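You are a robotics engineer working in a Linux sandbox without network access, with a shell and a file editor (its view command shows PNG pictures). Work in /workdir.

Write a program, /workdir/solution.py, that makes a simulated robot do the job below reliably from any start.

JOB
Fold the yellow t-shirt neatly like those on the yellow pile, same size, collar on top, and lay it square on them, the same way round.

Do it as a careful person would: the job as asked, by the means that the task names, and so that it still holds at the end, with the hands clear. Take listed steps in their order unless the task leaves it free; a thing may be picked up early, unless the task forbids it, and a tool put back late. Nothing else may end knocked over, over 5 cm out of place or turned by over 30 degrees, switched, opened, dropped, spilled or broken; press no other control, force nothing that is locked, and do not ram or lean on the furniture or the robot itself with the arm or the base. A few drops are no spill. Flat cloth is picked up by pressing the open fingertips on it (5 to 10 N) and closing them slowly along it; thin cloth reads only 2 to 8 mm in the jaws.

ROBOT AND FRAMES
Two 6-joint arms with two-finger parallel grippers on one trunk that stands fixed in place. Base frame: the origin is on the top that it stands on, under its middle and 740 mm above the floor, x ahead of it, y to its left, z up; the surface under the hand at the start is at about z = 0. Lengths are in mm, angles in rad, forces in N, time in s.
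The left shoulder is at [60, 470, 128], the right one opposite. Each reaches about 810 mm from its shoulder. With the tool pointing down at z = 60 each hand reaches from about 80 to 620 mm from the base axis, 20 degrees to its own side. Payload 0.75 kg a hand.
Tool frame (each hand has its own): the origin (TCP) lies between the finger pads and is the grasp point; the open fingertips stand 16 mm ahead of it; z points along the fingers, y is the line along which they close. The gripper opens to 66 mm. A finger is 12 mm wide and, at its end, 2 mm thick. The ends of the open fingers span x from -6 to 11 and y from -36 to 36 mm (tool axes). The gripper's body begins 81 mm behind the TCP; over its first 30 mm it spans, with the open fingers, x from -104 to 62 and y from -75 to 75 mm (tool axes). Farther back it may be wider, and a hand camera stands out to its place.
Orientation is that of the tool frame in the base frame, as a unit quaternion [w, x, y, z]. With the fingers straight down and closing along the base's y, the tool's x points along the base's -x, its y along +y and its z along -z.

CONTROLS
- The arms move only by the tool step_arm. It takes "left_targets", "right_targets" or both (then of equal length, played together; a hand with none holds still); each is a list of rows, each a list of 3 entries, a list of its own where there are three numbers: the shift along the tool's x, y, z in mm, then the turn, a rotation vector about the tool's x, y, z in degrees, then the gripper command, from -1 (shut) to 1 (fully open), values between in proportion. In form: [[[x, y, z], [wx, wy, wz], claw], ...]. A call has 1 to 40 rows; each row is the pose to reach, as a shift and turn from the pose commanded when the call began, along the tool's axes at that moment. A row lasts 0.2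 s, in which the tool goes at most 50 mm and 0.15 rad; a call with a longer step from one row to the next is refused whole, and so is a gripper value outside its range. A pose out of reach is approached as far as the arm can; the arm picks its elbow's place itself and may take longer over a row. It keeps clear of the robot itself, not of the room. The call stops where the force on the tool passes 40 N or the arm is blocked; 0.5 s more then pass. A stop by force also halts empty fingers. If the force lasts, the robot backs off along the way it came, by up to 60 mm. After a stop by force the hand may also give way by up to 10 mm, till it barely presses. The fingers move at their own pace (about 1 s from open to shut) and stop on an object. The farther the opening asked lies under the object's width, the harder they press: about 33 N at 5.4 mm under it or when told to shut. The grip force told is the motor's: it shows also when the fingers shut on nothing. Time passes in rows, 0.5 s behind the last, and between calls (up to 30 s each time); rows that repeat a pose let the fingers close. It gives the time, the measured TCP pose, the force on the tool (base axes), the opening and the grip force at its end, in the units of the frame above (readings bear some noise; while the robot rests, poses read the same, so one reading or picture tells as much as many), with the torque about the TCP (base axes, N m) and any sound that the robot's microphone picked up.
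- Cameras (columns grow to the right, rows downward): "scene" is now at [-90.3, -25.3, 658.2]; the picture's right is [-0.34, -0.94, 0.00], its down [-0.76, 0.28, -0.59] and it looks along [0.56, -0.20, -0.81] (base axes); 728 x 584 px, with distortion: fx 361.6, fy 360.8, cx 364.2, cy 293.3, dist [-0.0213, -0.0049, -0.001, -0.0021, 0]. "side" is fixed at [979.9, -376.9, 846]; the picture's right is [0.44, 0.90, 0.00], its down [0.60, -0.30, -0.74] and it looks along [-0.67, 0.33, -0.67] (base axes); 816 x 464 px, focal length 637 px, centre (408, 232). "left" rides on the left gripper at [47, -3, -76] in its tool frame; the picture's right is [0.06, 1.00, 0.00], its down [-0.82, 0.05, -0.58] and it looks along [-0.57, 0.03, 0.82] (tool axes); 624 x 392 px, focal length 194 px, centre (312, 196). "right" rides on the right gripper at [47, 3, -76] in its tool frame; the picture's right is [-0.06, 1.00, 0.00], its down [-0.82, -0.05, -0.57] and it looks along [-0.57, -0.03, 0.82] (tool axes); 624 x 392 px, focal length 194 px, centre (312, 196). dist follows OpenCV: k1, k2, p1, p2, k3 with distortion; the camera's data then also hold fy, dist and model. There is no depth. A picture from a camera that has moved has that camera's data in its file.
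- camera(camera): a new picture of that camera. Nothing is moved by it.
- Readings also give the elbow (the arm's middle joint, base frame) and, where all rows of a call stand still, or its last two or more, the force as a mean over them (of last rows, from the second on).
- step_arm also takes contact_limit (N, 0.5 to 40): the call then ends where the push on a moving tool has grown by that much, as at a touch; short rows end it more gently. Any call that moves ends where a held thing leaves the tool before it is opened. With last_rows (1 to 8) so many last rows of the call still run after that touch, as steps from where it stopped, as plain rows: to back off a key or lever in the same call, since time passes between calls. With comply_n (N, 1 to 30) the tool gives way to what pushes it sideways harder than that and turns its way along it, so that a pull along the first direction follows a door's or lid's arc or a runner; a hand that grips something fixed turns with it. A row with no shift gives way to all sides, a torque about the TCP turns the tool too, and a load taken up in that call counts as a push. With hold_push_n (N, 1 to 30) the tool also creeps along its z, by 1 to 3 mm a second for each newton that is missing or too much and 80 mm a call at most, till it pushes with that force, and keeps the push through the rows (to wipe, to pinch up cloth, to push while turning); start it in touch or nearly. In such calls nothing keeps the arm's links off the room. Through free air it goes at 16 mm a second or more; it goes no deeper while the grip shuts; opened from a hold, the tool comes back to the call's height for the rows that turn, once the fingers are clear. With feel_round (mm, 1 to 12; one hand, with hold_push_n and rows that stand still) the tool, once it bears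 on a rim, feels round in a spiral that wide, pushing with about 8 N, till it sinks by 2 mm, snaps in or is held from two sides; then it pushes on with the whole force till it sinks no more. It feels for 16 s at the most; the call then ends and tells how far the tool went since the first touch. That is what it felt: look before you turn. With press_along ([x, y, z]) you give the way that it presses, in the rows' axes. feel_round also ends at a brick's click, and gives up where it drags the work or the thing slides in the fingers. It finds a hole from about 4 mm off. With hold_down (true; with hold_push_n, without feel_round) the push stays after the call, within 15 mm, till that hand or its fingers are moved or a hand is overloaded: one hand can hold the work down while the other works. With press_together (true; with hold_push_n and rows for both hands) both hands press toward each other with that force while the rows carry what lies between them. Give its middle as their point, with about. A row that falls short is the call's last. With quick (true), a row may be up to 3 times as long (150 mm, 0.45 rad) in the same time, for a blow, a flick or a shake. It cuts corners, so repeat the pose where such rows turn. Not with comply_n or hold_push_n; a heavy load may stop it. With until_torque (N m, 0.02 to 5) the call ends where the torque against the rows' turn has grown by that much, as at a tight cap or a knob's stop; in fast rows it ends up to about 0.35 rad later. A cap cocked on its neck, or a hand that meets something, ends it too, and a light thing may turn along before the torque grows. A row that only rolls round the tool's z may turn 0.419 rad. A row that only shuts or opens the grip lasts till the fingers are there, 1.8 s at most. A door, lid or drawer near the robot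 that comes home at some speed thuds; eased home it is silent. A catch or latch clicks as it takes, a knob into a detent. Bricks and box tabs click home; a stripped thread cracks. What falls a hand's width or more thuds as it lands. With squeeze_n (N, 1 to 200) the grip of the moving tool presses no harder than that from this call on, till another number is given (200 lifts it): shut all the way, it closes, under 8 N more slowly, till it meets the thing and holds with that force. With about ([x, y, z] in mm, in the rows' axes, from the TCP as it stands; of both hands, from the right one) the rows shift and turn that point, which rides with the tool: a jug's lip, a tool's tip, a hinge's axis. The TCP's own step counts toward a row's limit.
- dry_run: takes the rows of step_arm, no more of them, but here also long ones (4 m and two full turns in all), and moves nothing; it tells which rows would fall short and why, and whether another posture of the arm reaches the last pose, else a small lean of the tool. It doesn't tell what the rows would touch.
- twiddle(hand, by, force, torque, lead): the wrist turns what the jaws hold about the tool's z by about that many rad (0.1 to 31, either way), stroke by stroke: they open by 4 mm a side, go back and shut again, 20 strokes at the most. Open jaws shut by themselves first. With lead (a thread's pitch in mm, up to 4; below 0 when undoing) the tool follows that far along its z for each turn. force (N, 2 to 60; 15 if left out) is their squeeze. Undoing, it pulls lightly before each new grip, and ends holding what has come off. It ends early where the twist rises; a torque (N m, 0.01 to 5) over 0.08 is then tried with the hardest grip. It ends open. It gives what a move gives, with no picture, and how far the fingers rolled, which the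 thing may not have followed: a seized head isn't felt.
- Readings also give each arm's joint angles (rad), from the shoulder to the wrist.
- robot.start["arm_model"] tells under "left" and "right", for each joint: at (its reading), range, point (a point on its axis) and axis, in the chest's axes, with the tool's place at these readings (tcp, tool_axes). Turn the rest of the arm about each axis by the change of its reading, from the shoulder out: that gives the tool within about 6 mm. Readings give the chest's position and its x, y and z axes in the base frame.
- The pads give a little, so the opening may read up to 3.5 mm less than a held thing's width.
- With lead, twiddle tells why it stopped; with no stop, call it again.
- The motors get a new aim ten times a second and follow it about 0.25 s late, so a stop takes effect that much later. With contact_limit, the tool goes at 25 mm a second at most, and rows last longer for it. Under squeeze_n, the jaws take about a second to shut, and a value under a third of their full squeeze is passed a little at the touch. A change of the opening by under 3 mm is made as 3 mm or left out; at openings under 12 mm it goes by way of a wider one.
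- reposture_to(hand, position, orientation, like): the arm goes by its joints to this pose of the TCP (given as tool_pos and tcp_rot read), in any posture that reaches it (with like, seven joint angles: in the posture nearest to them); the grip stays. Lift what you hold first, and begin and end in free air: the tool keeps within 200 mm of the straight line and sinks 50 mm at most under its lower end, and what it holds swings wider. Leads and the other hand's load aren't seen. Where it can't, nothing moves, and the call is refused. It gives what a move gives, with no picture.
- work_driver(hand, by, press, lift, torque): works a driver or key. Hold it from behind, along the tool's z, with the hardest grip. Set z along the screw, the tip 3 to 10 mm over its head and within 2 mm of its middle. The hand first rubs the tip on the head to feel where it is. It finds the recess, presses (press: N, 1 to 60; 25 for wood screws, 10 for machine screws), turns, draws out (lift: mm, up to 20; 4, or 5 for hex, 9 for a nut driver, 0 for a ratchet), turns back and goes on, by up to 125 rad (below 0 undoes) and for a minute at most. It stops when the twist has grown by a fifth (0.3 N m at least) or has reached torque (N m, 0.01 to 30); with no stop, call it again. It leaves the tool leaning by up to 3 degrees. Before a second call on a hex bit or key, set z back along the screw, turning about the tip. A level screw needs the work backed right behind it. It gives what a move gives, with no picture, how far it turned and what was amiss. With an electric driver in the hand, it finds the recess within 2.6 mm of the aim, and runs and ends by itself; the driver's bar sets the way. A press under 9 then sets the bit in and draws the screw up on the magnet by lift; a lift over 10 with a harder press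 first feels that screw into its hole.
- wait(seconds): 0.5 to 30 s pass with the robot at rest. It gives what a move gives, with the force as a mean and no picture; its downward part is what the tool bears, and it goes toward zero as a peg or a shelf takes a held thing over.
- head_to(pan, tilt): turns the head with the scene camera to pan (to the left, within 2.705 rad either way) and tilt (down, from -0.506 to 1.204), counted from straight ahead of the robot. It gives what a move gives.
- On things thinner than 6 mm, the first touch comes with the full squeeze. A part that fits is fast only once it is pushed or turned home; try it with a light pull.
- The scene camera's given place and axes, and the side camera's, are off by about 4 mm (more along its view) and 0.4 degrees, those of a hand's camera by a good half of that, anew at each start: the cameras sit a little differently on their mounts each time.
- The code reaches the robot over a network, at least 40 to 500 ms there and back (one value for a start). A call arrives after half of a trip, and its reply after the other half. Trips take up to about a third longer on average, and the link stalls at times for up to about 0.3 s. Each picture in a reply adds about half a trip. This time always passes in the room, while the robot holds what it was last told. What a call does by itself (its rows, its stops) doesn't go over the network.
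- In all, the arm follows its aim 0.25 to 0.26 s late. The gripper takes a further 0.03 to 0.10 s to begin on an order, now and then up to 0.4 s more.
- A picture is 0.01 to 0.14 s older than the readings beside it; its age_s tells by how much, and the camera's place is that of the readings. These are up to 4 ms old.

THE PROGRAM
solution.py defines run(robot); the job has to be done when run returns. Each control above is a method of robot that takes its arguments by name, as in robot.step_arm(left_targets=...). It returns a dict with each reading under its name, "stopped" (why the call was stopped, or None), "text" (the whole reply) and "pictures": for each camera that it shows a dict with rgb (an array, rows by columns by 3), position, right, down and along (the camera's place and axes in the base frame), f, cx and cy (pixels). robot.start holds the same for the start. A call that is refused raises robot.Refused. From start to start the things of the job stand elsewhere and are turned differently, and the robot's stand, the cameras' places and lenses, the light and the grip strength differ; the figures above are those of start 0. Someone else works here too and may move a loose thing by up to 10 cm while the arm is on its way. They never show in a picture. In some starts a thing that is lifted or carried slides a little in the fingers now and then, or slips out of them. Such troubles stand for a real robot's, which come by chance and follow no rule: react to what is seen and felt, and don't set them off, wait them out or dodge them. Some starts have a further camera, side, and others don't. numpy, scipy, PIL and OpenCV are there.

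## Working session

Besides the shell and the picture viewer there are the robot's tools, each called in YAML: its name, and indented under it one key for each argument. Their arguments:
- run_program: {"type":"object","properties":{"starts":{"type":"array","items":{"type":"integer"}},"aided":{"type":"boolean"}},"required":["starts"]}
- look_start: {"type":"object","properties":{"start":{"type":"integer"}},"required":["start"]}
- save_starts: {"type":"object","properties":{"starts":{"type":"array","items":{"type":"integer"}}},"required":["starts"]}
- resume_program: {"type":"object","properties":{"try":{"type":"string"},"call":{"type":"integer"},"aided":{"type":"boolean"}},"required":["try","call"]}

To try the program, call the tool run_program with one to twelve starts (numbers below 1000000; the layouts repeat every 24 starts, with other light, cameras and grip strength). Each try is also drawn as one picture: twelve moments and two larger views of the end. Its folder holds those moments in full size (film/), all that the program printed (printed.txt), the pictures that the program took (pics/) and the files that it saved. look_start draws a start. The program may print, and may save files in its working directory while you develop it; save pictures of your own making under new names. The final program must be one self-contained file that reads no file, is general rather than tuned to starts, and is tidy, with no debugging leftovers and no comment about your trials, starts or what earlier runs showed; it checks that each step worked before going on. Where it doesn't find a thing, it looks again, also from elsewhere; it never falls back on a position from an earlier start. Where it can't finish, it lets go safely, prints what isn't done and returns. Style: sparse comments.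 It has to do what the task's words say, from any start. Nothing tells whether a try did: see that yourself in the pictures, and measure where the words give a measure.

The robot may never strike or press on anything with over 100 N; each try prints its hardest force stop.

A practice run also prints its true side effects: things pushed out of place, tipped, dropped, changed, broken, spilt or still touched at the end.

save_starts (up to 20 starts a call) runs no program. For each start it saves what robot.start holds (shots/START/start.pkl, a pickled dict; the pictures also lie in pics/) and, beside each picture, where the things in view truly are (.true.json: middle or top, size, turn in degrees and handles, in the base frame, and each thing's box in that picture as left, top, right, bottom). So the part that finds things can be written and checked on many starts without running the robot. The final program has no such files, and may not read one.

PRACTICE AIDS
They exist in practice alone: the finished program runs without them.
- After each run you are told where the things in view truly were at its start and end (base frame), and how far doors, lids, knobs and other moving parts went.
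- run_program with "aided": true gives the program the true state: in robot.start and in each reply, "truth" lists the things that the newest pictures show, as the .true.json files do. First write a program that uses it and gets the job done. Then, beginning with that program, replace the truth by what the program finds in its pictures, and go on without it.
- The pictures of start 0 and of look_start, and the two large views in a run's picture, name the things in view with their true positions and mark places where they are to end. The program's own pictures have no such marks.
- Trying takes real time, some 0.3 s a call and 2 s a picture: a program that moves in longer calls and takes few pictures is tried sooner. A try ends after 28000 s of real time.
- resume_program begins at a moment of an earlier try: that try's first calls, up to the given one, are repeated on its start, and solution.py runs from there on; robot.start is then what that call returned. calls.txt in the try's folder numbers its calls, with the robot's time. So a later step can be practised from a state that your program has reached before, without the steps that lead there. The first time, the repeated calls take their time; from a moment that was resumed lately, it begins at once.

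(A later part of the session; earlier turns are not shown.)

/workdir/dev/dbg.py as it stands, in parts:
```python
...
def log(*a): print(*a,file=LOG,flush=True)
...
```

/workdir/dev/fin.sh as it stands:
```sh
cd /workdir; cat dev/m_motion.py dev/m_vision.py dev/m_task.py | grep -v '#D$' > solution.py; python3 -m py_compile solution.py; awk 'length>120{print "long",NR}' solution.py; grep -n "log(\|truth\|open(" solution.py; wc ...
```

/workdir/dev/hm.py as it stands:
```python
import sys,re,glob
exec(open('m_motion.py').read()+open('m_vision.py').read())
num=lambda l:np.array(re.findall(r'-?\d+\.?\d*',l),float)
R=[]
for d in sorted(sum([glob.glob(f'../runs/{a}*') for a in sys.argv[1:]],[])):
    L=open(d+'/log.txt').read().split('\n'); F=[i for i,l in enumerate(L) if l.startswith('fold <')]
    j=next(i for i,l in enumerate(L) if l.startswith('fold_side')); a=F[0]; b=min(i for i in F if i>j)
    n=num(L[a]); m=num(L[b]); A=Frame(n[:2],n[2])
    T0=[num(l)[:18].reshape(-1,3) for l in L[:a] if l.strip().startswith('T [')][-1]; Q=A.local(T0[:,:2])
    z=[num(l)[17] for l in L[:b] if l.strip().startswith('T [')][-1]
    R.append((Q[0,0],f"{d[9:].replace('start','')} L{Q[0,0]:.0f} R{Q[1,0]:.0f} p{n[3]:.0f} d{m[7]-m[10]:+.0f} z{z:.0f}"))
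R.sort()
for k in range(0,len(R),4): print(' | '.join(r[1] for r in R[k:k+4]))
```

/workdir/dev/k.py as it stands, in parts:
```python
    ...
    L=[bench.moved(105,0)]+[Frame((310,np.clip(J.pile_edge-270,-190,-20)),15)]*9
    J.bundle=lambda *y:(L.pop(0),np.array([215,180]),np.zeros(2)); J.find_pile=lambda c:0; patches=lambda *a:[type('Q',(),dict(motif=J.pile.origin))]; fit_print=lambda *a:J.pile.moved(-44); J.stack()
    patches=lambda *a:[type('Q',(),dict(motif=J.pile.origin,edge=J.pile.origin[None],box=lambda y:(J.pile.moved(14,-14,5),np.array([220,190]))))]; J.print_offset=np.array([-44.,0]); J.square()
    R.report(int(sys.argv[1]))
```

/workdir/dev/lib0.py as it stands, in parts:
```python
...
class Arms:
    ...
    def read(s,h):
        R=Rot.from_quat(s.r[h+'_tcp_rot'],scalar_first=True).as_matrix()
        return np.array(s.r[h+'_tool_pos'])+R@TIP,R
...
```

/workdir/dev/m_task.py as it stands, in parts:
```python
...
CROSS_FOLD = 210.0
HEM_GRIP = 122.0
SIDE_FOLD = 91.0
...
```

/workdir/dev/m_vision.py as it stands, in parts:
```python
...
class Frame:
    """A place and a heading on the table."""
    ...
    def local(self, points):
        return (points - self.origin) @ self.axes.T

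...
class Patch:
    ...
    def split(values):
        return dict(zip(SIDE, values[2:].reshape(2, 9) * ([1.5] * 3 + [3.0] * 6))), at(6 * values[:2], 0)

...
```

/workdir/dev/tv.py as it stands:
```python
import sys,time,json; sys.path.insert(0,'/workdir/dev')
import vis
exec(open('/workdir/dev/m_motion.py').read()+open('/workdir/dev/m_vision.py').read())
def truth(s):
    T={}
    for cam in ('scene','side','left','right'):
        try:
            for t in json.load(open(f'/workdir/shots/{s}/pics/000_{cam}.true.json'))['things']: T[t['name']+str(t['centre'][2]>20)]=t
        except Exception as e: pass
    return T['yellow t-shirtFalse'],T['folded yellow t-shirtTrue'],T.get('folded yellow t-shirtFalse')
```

run_program:
  starts: [12,25,48,49,50,54,57,58,59,73,74,78]
  aided: true

```text
start 12: the program ran to its end; ended at 130 s after 63 calls; force stops 0; side effects: none; picture: runs/058_start12/film.png
truly, at the start (base frame, mm): yellow t-shirt middle [418.0, 85.0, 2.0], its own corners (two of the hem, then the upper outer ends) [[153.0, 189.0, 2.0], [234.0, -134.0, 2.0], [591.0, -132.0, 3.0], [467.0, 357.0, 3.0]], the middle of its top edge [615.0, 134.0, 2.0], 100% lying open; folded yellow t-shirt middle [354.0, 477.0, 31.0], turned -72.0 degrees; folded yellow t-shirt middle [367.0, 477.0, 10.0], turned -74.0 degrees; wooden chest middle [324.0, -305.0, 39.0], turned -90.0 degrees; wooden foot middle [239.0, -360.0, 17.0], turned -90.0 degrees; wooden pelvis middle [325.0, -410.0, 27.0], turned -90.0 degrees
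truly, at the end (base frame, mm): yellow t-shirt middle [278.0, 51.0, 13.0], its own corners (two of the hem, then the upper outer ends) [[295.0, 138.0, 2.0], [323.0, 133.0, 3.0], [255.0, 92.0, 9.0], [298.0, 57.0, 1.0]], the middle of its top edge [314.0, 161.0, 2.0], 27% lying open; wooden chest middle [324.0, -305.0, 39.0], turned -90.0 degrees; wooden foot middle [239.0, -360.0, 17.0], turned -90.0 degrees; wooden pelvis middle [325.0, -410.0, 27.0], turned -90.0 degrees; wooden foot middle [239.0, -420.0, 17.0], turned -90.0 degrees; folded yellow t-shirt middle [354.0, 477.0, 31.0], turned -72.0 degrees; folded yellow t-shirt middle [367.0, 477.0, 10.0], turned -74.0 degrees; figure plinth middle [295.0, -540.0, 15.0], turned -90.0 degrees

start 25: the program ran to its end; ended at 105 s after 62 calls; force stops 0; side effects: none; picture: runs/058_start25/film.png
truly, at the start (base frame, mm): yellow t-shirt middle [373.0, -88.0, 2.0], its own corners (two of the hem, then the upper outer ends) [[146.0, 84.0, 2.0], [137.0, -248.0, 2.0], [481.0, -343.0, 3.0], [494.0, 161.0, 3.0]], the middle of its top edge [576.0, -93.0, 2.0], 100% lying open; folded yellow t-shirt middle [249.0, 242.0, 31.0], turned -76.0 degrees; folded yellow t-shirt middle [263.0, 243.0, 10.0], turned -79.0 degrees; wooden chest middle [324.0, -455.0, 39.0], turned -90.0 degrees; wooden foot middle [239.0, -510.0, 17.0], turned -90.0 degrees; wooden pelvis middle [325.0, -560.0, 27.0], turned -90.0 degrees; wooden foot middle [239.0, -570.0, 17.0], turned -90.0 degrees
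truly, at the end (base frame, mm): yellow t-shirt middle [276.0, -35.0, 13.0], its own corners (two of the hem, then the upper outer ends) [[271.0, 41.0, 4.0], [329.0, 34.0, 10.0], [243.0, 12.0, 9.0], [309.0, -15.0, 1.0]], the middle of its top edge [315.0, 69.0, 2.0], 28% lying open; folded yellow t-shirt middle [249.0, 242.0, 31.0], turned -76.0 degrees; folded yellow t-shirt middle [263.0, 243.0, 10.0], turned -79.0 degrees; wooden chest middle [324.0, -455.0, 39.0], turned -90.0 degrees; wooden foot middle [239.0, -510.0, 17.0], turned -90.0 degrees; wooden pelvis middle [325.0, -560.0, 27.0], turned -90.0 degrees; wooden foot middle [239.0, -570.0, 17.0], turned -90.0 degrees

start 48: the program ran to its end; ended at 112 s after 63 calls; force stops 0; side effects: none; picture: runs/058_start48/film.png
truly, at the start (base frame, mm): yellow t-shirt middle [401.0, -83.0, 2.0], its own corners (two of the hem, then the upper outer ends) [[197.0, 116.0, 2.0], [147.0, -213.0, 2.0], [477.0, -350.0, 3.0], [552.0, 149.0, 3.0]], the middle of its top edge [602.0, -113.0, 2.0], 100% lying open; folded yellow t-shirt middle [350.0, 330.0, 31.0], turned -87.0 degrees; folded yellow t-shirt middle [363.0, 324.0, 10.0], turned -89.0 degrees; wooden chest middle [324.0, -455.0, 39.0], turned -90.0 degrees; wooden foot middle [239.0, -510.0, 17.0], turned -90.0 degrees
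truly, at the end (base frame, mm): yellow t-shirt middle [280.0, 53.0, 13.0], its own corners (two of the hem, then the upper outer ends) [[308.0, 131.0, 2.0], [330.0, 135.0, 3.0], [252.0, 98.0, 9.0], [336.0, 59.0, 1.0]], the middle of its top edge [314.0, 165.0, 2.0], 27% lying open; folded yellow t-shirt middle [350.0, 330.0, 31.0], turned -87.0 degrees; folded yellow t-shirt middle [363.0, 324.0, 10.0], turned -89.0 degrees; wooden chest middle [324.0, -455.0, 39.0], turned -90.0 degrees; wooden foot middle [239.0, -510.0, 17.0], turned -90.0 degrees; wooden pelvis middle [325.0, -560.0, 27.0], turned -90.0 degrees; wooden foot middle [239.0, -570.0, 17.0], turned -90.0 degrees

start 49: the program ran to its end; ended at 112 s after 62 calls; force stops 0; side effects: none; picture: runs/058_start49/film.png
truly, at the start (base frame, mm): yellow t-shirt middle [373.0, -88.0, 2.0], its own corners (two of the hem, then the upper outer ends) [[146.0, 84.0, 2.0], [137.0, -248.0, 2.0], [481.0, -343.0, 3.0], [494.0, 161.0, 3.0]], the middle of its top edge [576.0, -93.0, 2.0], 100% lying open; folded yellow t-shirt middle [249.0, 242.0, 31.0], turned -76.0 degrees; folded yellow t-shirt middle [263.0, 243.0, 10.0], turned -79.0 degrees; wooden chest middle [324.0, -455.0, 39.0], turned -90.0 degrees; wooden foot middle [239.0, -510.0, 17.0], turned -90.0 degrees; wooden pelvis middle [325.0, -560.0, 27.0], turned -90.0 degrees
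truly, at the end (base frame, mm): yellow t-shirt middle [273.0, -35.0, 13.0], its own corners (two of the hem, then the upper outer ends) [[282.0, 49.0, 1.0], [320.0, 41.0, 2.0], [258.0, 13.0, 19.0], [312.0, -13.0, 1.0]], the middle of its top edge [308.0, 75.0, 2.0], 28% lying open; folded yellow t-shirt middle [249.0, 242.0, 31.0], turned -76.0 degrees; folded yellow t-shirt middle [263.0, 243.0, 10.0], turned -79.0 degrees; wooden chest middle [324.0, -455.0, 39.0], turned -90.0 degrees; wooden foot middle [239.0, -510.0, 17.0], turned -90.0 degrees; wooden pelvis middle [325.0, -560.0, 27.0], turned -90.0 degrees; wooden foot middle [239.0, -570.0, 17.0], turned -90.0 degrees

start 50: the program ran to its end; ended at 119 s after 63 calls; force stops 0; side effects: none; picture: runs/058_start50/film.png
truly, at the start (base frame, mm): yellow t-shirt middle [458.0, -56.0, 2.0], its own corners (two of the hem, then the upper outer ends) [[250.0, 139.0, 2.0], [207.0, -191.0, 2.0], [540.0, -321.0, 3.0], [605.0, 178.0, 3.0]], the middle of its top edge [657.0, -81.0, 4.0], 100% lying open; folded yellow t-shirt middle [215.0, 247.0, 31.0], turned -67.0 degrees; folded yellow t-shirt middle [228.0, 243.0, 10.0], turned -69.0 degrees; wooden chest middle [324.0, -455.0, 39.0], turned -90.0 degrees; wooden foot middle [239.0, -510.0, 17.0], turned -90.0 degrees; wooden pelvis middle [325.0, -560.0, 27.0], turned -90.0 degrees; wooden foot middle [239.0, -570.0, 17.0], turned -90.0 degrees
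truly, at the end (base frame, mm): yellow t-shirt middle [273.0, -46.0, 13.0], its own corners (two of the hem, then the upper outer ends) [[299.0, 37.0, 2.0], [328.0, 27.0, 1.0], [235.0, -23.0, 12.0], [292.0, -33.0, 1.0]], the middle of its top edge [316.0, 58.0, 2.0], 27% lying open; folded yellow t-shirt middle [215.0, 247.0, 31.0], turned -67.0 degrees; folded yellow t-shirt middle [228.0, 243.0, 10.0], turned -69.0 degrees; wooden chest middle [324.0, -455.0, 39.0], turned -90.0 degrees; wooden foot middle [239.0, -510.0, 17.0], turned -90.0 degrees; wooden pelvis middle [325.0, -560.0, 27.0], turned -90.0 degrees; wooden foot middle [239.0, -570.0, 17.0], turned -90.0 degrees

start 54: the program ran to its end; ended at 117 s after 62 calls; force stops 0; side effects: none; picture: runs/058_start54/film.png
truly, at the start (base frame, mm): yellow t-shirt middle [464.0, -102.0, 2.0], its own corners (two of the hem, then the upper outer ends) [[243.0, 77.0, 2.0], [224.0, -255.0, 2.0], [566.0, -359.0, 3.0], [595.0, 140.0, 4.0]], the middle of its top edge [666.0, -111.0, 2.0], 100% lying open; folded yellow t-shirt middle [248.0, 255.0, 31.0], turned -109.0 degrees; folded yellow t-shirt middle [254.0, 246.0, 10.0], turned -112.0 degrees; wooden chest middle [324.0, -455.0, 39.0], turned -90.0 degrees; wooden foot middle [239.0, -510.0, 17.0], turned -90.0 degrees; wooden pelvis middle [325.0, -560.0, 27.0], turned -90.0 degrees
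truly, at the end (base frame, mm): yellow t-shirt middle [281.0, -38.0, 13.0], its own corners (two of the hem, then the upper outer ends) [[310.0, 42.0, 2.0], [312.0, 37.0, 7.0], [263.0, 11.0, 9.0], [323.0, -42.0, 1.0]], the middle of its top edge [323.0, 72.0, 2.0], 27% lying open; folded yellow t-shirt middle [248.0, 255.0, 31.0], turned -109.0 degrees; folded yellow t-shirt middle [254.0, 246.0, 10.0], turned -112.0 degrees; wooden chest middle [324.0, -455.0, 39.0], turned -90.0 degrees; wooden foot middle [239.0, -510.0, 17.0], turned -90.0 degrees; wooden pelvis middle [325.0, -560.0, 27.0], turned -90.0 degrees; wooden foot middle [239.0, -570.0, 17.0], turned -90.0 degrees

start 57: the program ran to its end; ended at 111 s after 62 calls; force stops 0; side effects: none; picture: runs/058_start57/film.png
truly, at the start (base frame, mm): yellow t-shirt middle [371.0, 128.0, 2.0], its own corners (two of the hem, then the upper outer ends) [[178.0, 337.0, 2.0], [111.0, 11.0, 2.0], [433.0, -142.0, 3.0], [534.0, 352.0, 3.0]], the middle of its top edge [570.0, 87.0, 2.0], 100% lying open; wooden chest middle [274.0, -255.0, 39.0], turned -90.0 degrees; folded yellow t-shirt middle [344.0, 579.0, 31.0], turned -88.0 degrees; folded yellow t-shirt middle [355.0, 572.0, 10.0], turned -91.0 degrees; wooden foot middle [189.0, -310.0, 17.0], turned -90.0 degrees; wooden pelvis middle [275.0, -360.0, 27.0], turned -90.0 degrees; wooden foot middle [189.0, -370.0, 17.0], turned -90.0 degrees
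truly, at the end (base frame, mm): yellow t-shirt middle [278.0, 50.0, 13.0], its own corners (two of the hem, then the upper outer ends) [[293.0, 139.0, 2.0], [325.0, 117.0, 4.0], [242.0, 108.0, 16.0], [326.0, 52.0, 1.0]], the middle of its top edge [324.0, 155.0, 2.0], 27% lying open; wooden chest middle [274.0, -255.0, 39.0], turned -90.0 degrees; wooden pelvis middle [275.0, -360.0, 27.0], turned -90.0 degrees; wooden foot middle [189.0, -310.0, 17.0], turned -90.0 degrees; wooden foot middle [189.0, -370.0, 17.0], turned -90.0 degrees; figure plinth middle [245.0, -490.0, 15.0], turned -90.0 degrees; folded yellow t-shirt middle [344.0, 579.0, 31.0], turned -88.0 degrees; leaflet middle [538.0, -530.0, 133.0], turned -90.0 degrees; folded yellow t-shirt middle [355.0, 572.0, 10.0], turned -91.0 degrees; wooden thigh middle [304.0, -615.0, 51.0], turned -90.0 degrees; wooden head middle [244.0, -615.0, 32.0], turned -90.0 degrees

start 58: the program ran to its end; ended at 108 s after 62 calls; force stops 0; side effects: none; picture: runs/058_start58/film.png
truly, at the start (base frame, mm): yellow t-shirt middle [385.0, 123.0, 2.0], its own corners (two of the hem, then the upper outer ends) [[116.0, 217.0, 2.0], [210.0, -102.0, 2.0], [566.0, -87.0, 3.0], [424.0, 397.0, 3.0]], the middle of its top edge [580.0, 180.0, 2.0], 100% lying open; wooden chest middle [274.0, -255.0, 39.0], turned -90.0 degrees; folded yellow t-shirt middle [374.0, 592.0, 31.0], turned -86.0 degrees; folded yellow t-shirt middle [388.0, 588.0, 10.0], turned -88.0 degrees; wooden foot middle [189.0, -310.0, 17.0], turned -90.0 degrees; wooden pelvis middle [275.0, -360.0, 27.0], turned -90.0 degrees; wooden foot middle [189.0, -370.0, 17.0], turned -90.0 degrees
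truly, at the end (base frame, mm): yellow t-shirt middle [273.0, 47.0, 13.0], its own corners (two of the hem, then the upper outer ends) [[272.0, 125.0, 3.0], [341.0, 122.0, 2.0], [257.0, 97.0, 11.0], [306.0, 43.0, 1.0]], the middle of its top edge [323.0, 152.0, 2.0], 29% lying open; wooden chest middle [274.0, -255.0, 39.0], turned -90.0 degrees; wooden pelvis middle [275.0, -360.0, 27.0], turned -90.0 degrees; wooden foot middle [189.0, -310.0, 17.0], turned -90.0 degrees; wooden foot middle [189.0, -370.0, 17.0], turned -90.0 degrees; figure plinth middle [245.0, -490.0, 15.0], turned -90.0 degrees; leaflet middle [538.0, -530.0, 133.0], turned -90.0 degrees; wooden thigh middle [304.0, -615.0, 51.0], turned -90.0 degrees; folded yellow t-shirt middle [374.0, 592.0, 31.0], turned -86.0 degrees; wooden head middle [244.0, -615.0, 32.0], turned -90.0 degrees; folded yellow t-shirt middle [388.0, 588.0, 10.0], turned -88.0 degrees; wooden upper arm middle [177.0, -620.0, 13.0], turned -90.0 degrees; wooden shin middle [244.0, -668.0, 47.0], turned -90.0 degrees

start 59: the program ran to its end; ended at 115 s after 62 calls; force stops 0; side effects: none; picture: runs/058_start59/film.png
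truly, at the start (base frame, mm): yellow t-shirt middle [379.0, 15.0, 2.0], its own corners (two of the hem, then the upper outer ends) [[139.0, 169.0, 2.0], [157.0, -163.0, 2.0], [506.0, -230.0, 3.0], [481.0, 273.0, 3.0]], the middle of its top edge [582.0, 26.0, 2.0], 100% lying open; folded yellow t-shirt middle [326.0, 432.0, 31.0], turned -82.0 degrees; folded yellow t-shirt middle [339.0, 431.0, 10.0], turned -85.0 degrees; wooden chest middle [324.0, -355.0, 39.0], turned -90.0 degrees; wooden foot middle [239.0, -410.0, 17.0], turned -90.0 degrees
truly, at the end (base frame, mm): yellow t-shirt middle [276.0, 47.0, 13.0], its own corners (two of the hem, then the upper outer ends) [[286.0, 136.0, 2.0], [325.0, 122.0, 2.0], [244.0, 98.0, 9.0], [294.0, 54.0, 1.0]], the middle of its top edge [316.0, 158.0, 2.0], 29% lying open; wooden chest middle [324.0, -355.0, 39.0], turned -90.0 degrees; folded yellow t-shirt middle [326.0, 432.0, 31.0], turned -82.0 degrees; wooden foot middle [239.0, -410.0, 17.0], turned -90.0 degrees; folded yellow t-shirt middle [339.0, 431.0, 10.0], turned -85.0 degrees; wooden pelvis middle [325.0, -460.0, 27.0], turned -90.0 degrees; wooden foot middle [239.0, -470.0, 17.0], turned -90.0 degrees; figure plinth middle [295.0, -590.0, 15.0], turned -90.0 degrees

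start 73: the program ran to its end; ended at 113 s after 62 calls; force stops 0; side effects: none; picture: runs/058_start73/film.png
truly, at the start (base frame, mm): yellow t-shirt middle [373.0, -88.0, 2.0], its own corners (two of the hem, then the upper outer ends) [[146.0, 84.0, 2.0], [137.0, -248.0, 2.0], [481.0, -343.0, 3.0], [494.0, 161.0, 3.0]], the middle of its top edge [576.0, -93.0, 2.0], 100% lying open; folded yellow t-shirt middle [249.0, 242.0, 31.0], turned -76.0 degrees; wooden chest middle [324.0, -455.0, 39.0], turned -90.0 degrees; folded yellow t-shirt middle [263.0, 243.0, 10.0], turned -79.0 degrees; wooden foot middle [239.0, -510.0, 17.0], turned -90.0 degrees; wooden pelvis middle [325.0, -560.0, 27.0], turned -90.0 degrees; wooden foot middle [239.0, -570.0, 17.0], turned -90.0 degrees
truly, at the end (base frame, mm): yellow t-shirt middle [277.0, -38.0, 12.0], its own corners (two of the hem, then the upper outer ends) [[297.0, 44.0, 2.0], [324.0, 43.0, 3.0], [242.0, 20.0, 12.0], [312.0, -47.0, 1.0]], the middle of its top edge [317.0, 73.0, 2.0], 28% lying open; folded yellow t-shirt middle [249.0, 242.0, 31.0], turned -76.0 degrees; folded yellow t-shirt middle [263.0, 243.0, 10.0], turned -79.0 degrees; wooden chest middle [324.0, -455.0, 39.0], turned -90.0 degrees; wooden foot middle [239.0, -510.0, 17.0], turned -90.0 degrees; wooden pelvis middle [325.0, -560.0, 27.0], turned -90.0 degrees; wooden foot middle [239.0, -570.0, 17.0], turned -90.0 degrees

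start 74: the program ran to its end; ended at 137 s after 62 calls; force stops 0; side effects: none; picture: runs/058_start74/film.png
truly, at the start (base frame, mm): yellow t-shirt middle [458.0, -56.0, 2.0], its own corners (two of the hem, then the upper outer ends) [[250.0, 139.0, 2.0], [207.0, -191.0, 2.0], [540.0, -321.0, 3.0], [605.0, 178.0, 3.0]], the middle of its top edge [657.0, -81.0, 4.0], 100% lying open; folded yellow t-shirt middle [215.0, 247.0, 31.0], turned -67.0 degrees; folded yellow t-shirt middle [228.0, 243.0, 10.0], turned -69.0 degrees; wooden chest middle [324.0, -455.0, 39.0], turned -90.0 degrees; wooden foot middle [239.0, -510.0, 17.0], turned -90.0 degrees; wooden pelvis middle [325.0, -560.0, 27.0], turned -90.0 degrees
truly, at the end (base frame, mm): yellow t-shirt middle [266.0, -38.0, 13.0], its own corners (two of the hem, then the upper outer ends) [[271.0, 52.0, 2.0], [294.0, 34.0, 1.0], [237.0, 5.0, 11.0], [311.0, -24.0, 1.0]], the middle of its top edge [311.0, 71.0, 4.0], 28% lying open; folded yellow t-shirt middle [215.0, 247.0, 31.0], turned -67.0 degrees; folded yellow t-shirt middle [228.0, 243.0, 10.0], turned -69.0 degrees; wooden chest middle [324.0, -455.0, 39.0], turned -90.0 degrees; wooden foot middle [239.0, -510.0, 17.0], turned -90.0 degrees; wooden pelvis middle [325.0, -560.0, 27.0], turned -90.0 degrees; wooden foot middle [239.0, -570.0, 17.0], turned -90.0 degrees

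start 78: the program ran to its end; ended at 113 s after 63 calls; force stops 0; side effects: none; picture: runs/058_start78/film.png
truly, at the start (base frame, mm): yellow t-shirt middle [464.0, -102.0, 2.0], its own corners (two of the hem, then the upper outer ends) [[243.0, 77.0, 2.0], [224.0, -255.0, 2.0], [566.0, -359.0, 3.0], [595.0, 140.0, 4.0]], the middle of its top edge [666.0, -111.0, 2.0], 100% lying open; folded yellow t-shirt middle [248.0, 255.0, 31.0], turned -109.0 degrees; folded yellow t-shirt middle [254.0, 246.0, 10.0], turned -112.0 degrees; wooden chest middle [324.0, -455.0, 39.0], turned -90.0 degrees; wooden foot middle [239.0, -510.0, 17.0], turned -90.0 degrees
truly, at the end (base frame, mm): yellow t-shirt middle [287.0, -38.0, 13.0], its own corners (two of the hem, then the upper outer ends) [[307.0, 37.0, 2.0], [332.0, 39.0, 5.0], [270.0, 12.0, 9.0], [333.0, -50.0, 1.0]], the middle of its top edge [329.0, 73.0, 2.0], 28% lying open; folded yellow t-shirt middle [248.0, 255.0, 31.0], turned -109.0 degrees; folded yellow t-shirt middle [254.0, 246.0, 10.0], turned -112.0 degrees; wooden chest middle [324.0, -455.0, 39.0], turned -90.0 degrees; wooden foot middle [239.0, -510.0, 17.0], turned -90.0 degrees; wooden pelvis middle [325.0, -560.0, 27.0], turned -90.0 degrees; wooden foot middle [239.0, -570.0, 17.0], turned -90.0 degrees
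```

```bash
cd /workdir/dev; python3 hm.py 058; python3 hm2.py 058 | head -18; cat > sl.py <<'E'
import sys,re,glob
exec(open('m_motion.py').read()+open('m_vision.py').read())
np.set_printoptions(precision=0,suppress=True,linewidth=220)
num=lambda l:np.array(re.findall(r'-?\d+\.?\d*',l),float)
for a in sys.argv[1:]:
  R=[]
  for d in sorted(glob.glob(f'../runs/{a}*')):
    L=open(d+'/log.txt').read().split('\n')
    b=min(i for i,l in enumerate(L) if l.startswith('bundle')); n=num(L[b]); B=Frame(n[:2],n[2])
    T=[num(l)[:18].reshape(-1,3) for l in L[:b] if l.strip().startswith('T [')][-1]
    R.append([int(d.split('start')[1]),n[3],n[4],n[6],*B.local(T[2,:2]),T[5,2]])
  print(a); print(np.array(R).T)
E
python3 sl.py 049 056 058
```

```text
58_25 L157 R179 p77 d-7 z33 | 58_58 L160 R192 p79 d-8 z39 | 58_78 L178 R188 p83 d-3 z33 | 58_74 L179 R197 p82 d-9 z31
58_48 L186 R192 p80 d-3 z30 | 58_54 L187 R184 p80 d-7 z28 | 58_57 L188 R191 p80 d-4 z32 | 58_50 L189 R182 p78 d-4 z32
58_73 L190 R197 p80 d-1 z31 | 58_49 L190 R191 p81 d-2 z27 | 58_12 L191 R197 p80 d-5 z28 | 58_59 L194 R187 p82 d-5 z28
hemL hemR slvR slvL neck
badL [178.1, -17.4, 2.6, -127.3, 3.7, 4.0, 2.7, 3.3]
   [210. 154.  45.] [ 248. -160.   49.] [ 226. -172.   96.] [222. 181.  83.] [260.  -2.  28.]
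   [189. 153.   6.] [ 212. -157.    2.] [ 141. -172.    1.] [144. 171.   1.] [247.   1.   2.]
   [167. 163.  10.] [ 194. -155.    2.] [ 120. -171.    1.] [117. 172.   1.] [226.   4.   2.]
badR [196.9, 16.6, 4.5, -114.5, 3.4, 3.2, 1.0, 3.2]
   [214. 158.  44.] [ 230. -155.   48.] [ 219. -175.  108.] [213. 178.  86.] [259. -11.  33.]
   [195. 159.   5.] [ 198. -151.    6.] [ 132. -177.    1.] [140. 180.   1.] [239.  -4.   2.]
   [177. 172.   7.] [ 189. -149.    7.] [ 109. -176.    1.] [117. 185.   1.] [223.   1.   2.]
rest [175.2, -23.3, -1.6, -113.0, 3.4, 3.6, 2.6, 3.3]
   [226. 162.  44.] [ 252. -159.   46.] [ 229. -176.   91.] [229. 184.  80.] [259.  -3.  25.]
   [206. 162.   3.] [ 212. -160.    2.] [ 142. -171.    1.] [148. 178.   1.] [248.  -2.   2.]
   [192. 166.   4.] [ 194. -161.    2.] [ 121. -171.    1.] [121. 182.   1.] [229.  -0.   2.]
sd
   [9. 7. 3.] [12.  6.  3.] [6. 7. 7.] [9. 6. 4.] [3. 4. 5.]
   [8. 7. 2.] [7. 5. 3.] [6. 4. 0.] [6. 8. 0.] [4. 4. 0.]
   [11.  8.  5.] [4. 7. 3.] [8. 3. 0.] [ 5. 10.  0.] [3. 4. 0.]
corr top  [ 80.  70. -28.] [ 18.  12. -30.] [ 14.  -1. -17.] [  8.  33. -36.] [-15.   2. -17.]
049
[[ 48.  49.  50.  51.  52.  53.  54.  55.  56.  57.  58.  59.]
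 [215. 218. 223. 219. 217. 220. 220. 215. 214. 211. 214. 218.]
 [184. 184. 187. 181. 175. 187. 184. 182. 186. 196. 184. 193.]
 [ -6.  -3.   2.  -1.  -3.  -1.  -3.  -2.  -6. -14.  -4. -14.]
 [ 33.  36.  15.  39.  29.  41.  35.  39.  29.  31.  32.  39.]
 [ 51.  48.  43.  38.  57.  34.  49.  46.  45.  38.   5.  33.]
 [ 33.  36.  37.  37.  38.  34.  33.  32.  33.  41.  38.  35.]]
056
[[ 72.  73.  74.  75.  76.  77.  78.  79.  80.  81.  82.  83.]
 [215. 218. 218. 219. 220. 218. 223. 215. 218. 212. 216. 215.]
 [181. 187. 195. 178. 180. 177. 189. 187. 189. 192. 197. 172.]
 [ -3.  -4.  -3.  -3.  -3.   2.  -8.  -1. -10.  -8.  -6.  -4.]
 [ 30.  42.  35.  39.  28.  37.  33.  35.  37.  37.  32.  39.]
 [ 34.  48.  42.  39.  48.  30.  25.  31.  49.  38.  38.  32.]
 [ 38.  34.  40.  37.  35.  35.  35.  42.  37.  36.  38.  37.]]
058
[[ 12.  25.  48.  49.  50.  54.  57.  58.  59.  73.  74.  78.]
 [213. 210. 215. 217. 217. 220. 210. 212. 217. 220. 221. 219.]
 [176. 188. 174. 184. 180. 178. 179. 184. 183. 180. 183. 176.]
 [ -2.  -8.  -2.  -4.  -0.   0.  -5.  -3.  -4.  -4.  -7.  -4.]
 [ 29.  33.  25.  37.   5.  29.  34.  32.  34.  36.  26.  33.]
 [ 33.  44.  44.  29.  45.  33.  58.  36.  46.  54.  42.  34.]
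 [ 41.  35.  38.  37.  36.  37.  38.  36.  35.  34.  35.  36.]]
```

```bash
cd /workdir/dev; sed -i 's/^HEM_GRIP = 122.0/HEM_GRIP = 140.0/' m_task.py; sed -i "s/dict(motif=J.pile.origin/dict(motif_area=8000,motif=J.pile.origin/g" k.py; sed -i 's/J.pile.moved(14,-14,5)/J.pile.moved(12,-12,4)/' k.py; python3 k.py 0 2>&1 | cut -c1-170 | tail -50; grep -h "WHY\|TROUBLE" ../runs/058*/log.txt; grep -h "^fold_hem" ../runs/058*/log.txt | python3 -c "
import sys,re,numpy as np
F=[np.linalg.norm([float(x) for x in m.split()]) for l in sys.stdin for m in re.findall(r'F\[([^\]]*)\]',l)]; print('hem forces',np.percentile(F,[50,90,99,100]))"; grep -h "^fold_hem" ../runs/056*/log.txt | python3 -c "
import sys,re,numpy as np
F=[np.linalg.norm([float(x) for x in m.split()]) for l in sys.stdin for m in re.findall(r'F\[([^\]]*)\]',l)]; print('hem forces before',np.percentile(F,[50,90,99,100]))"
python3 fv.py 058_start12 058_start25 058_start58 058_start59 058_start50
```

```text
start 0
start 1
start 2
start 3
start 4
start 5
start 6
start 7
start 8
start 9
start 10
start 11
hem forces [15.16575089 22.34896434 25.19035161 26.17250466]
hem forces before [17.04405424 24.07695806 28.24344724 30.56141358]
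```

View /workdir/tmp/a.png

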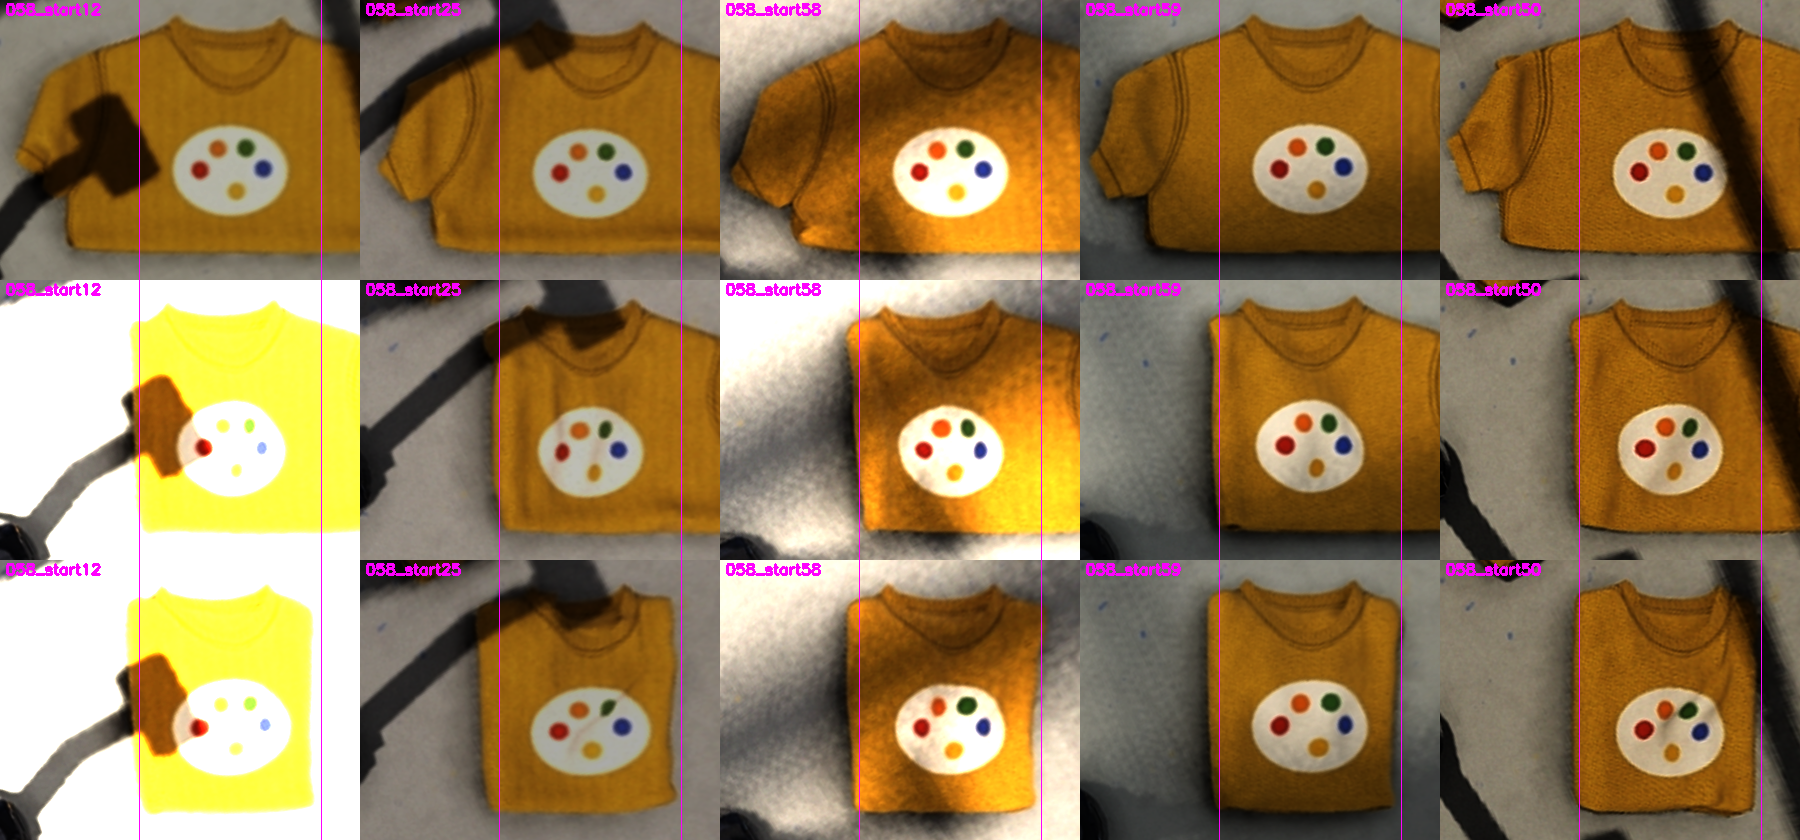

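```bash
cd /workdir; bash dev/fin.sh; cp solution.py dev/solution_059.py; cp dev/m_task.py dev/m_task_059.py; diff dev/solution_057.py solution.py; ls runs | sed 's/.*start//' | sort -nu | tr '\n' ' '
```

```text
822 solution.py
274c274,275
<         self.motif = motif.mean(0) if len(motif) * CELL ** 2 > 3000 else None
---
>         self.motif_area = len(motif) * CELL ** 2
>         self.motif = motif.mean(0) if self.motif_area > 3000 else None
419a421
> HEM_GRIP = 140.0
446c448,449
<         self.head = self.view = self.pile = self.pile_edge = self.view_error = self.print_offset = None
---
>         self.head = self.view = self.pile = self.pile_edge = None
>         self.view_error = self.print_offset = self.print_area = None
561c564
<             return {hand: (frame(0, 122 * side), swing @ facing(frame.yaw - 90 * side, 10))
---
>             return {hand: (frame(0, HEM_GRIP * side), swing @ facing(frame.yaw - 90 * side, 10))
669c672,673
<         seen = self.from_above(PILE_PRINT)[1].moved(PRINT_TO_MIDDLE)
---
>         patch, pile_print = self.from_above(PILE_PRINT)
>         seen, self.print_area = pile_print.moved(PRINT_TO_MIDDLE), patch.motif_area
757a762,766
>         if patch.motif_area < 0.85 * self.print_area:
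>             raise Trouble('the shirt lies creased')
>         edge = outline.local(patch.edge)
>         if (np.abs(edge[edge[:, 0] < size[0] / 2]) - size / 2).max() > 15:
>             raise Trouble('a part of the shirt sticks out')
0 1 2 3 4 5 6 7 8 9 10 11 12 13 14 15 16 17 18 19 20 21 22 23 24 25 26 27 28 29 30 31 32 33 34 35 48 49 50 51 52 53 54 55 56 57 58 59 72 73 74 75 76 77 78 79 80 81 82 83 
```

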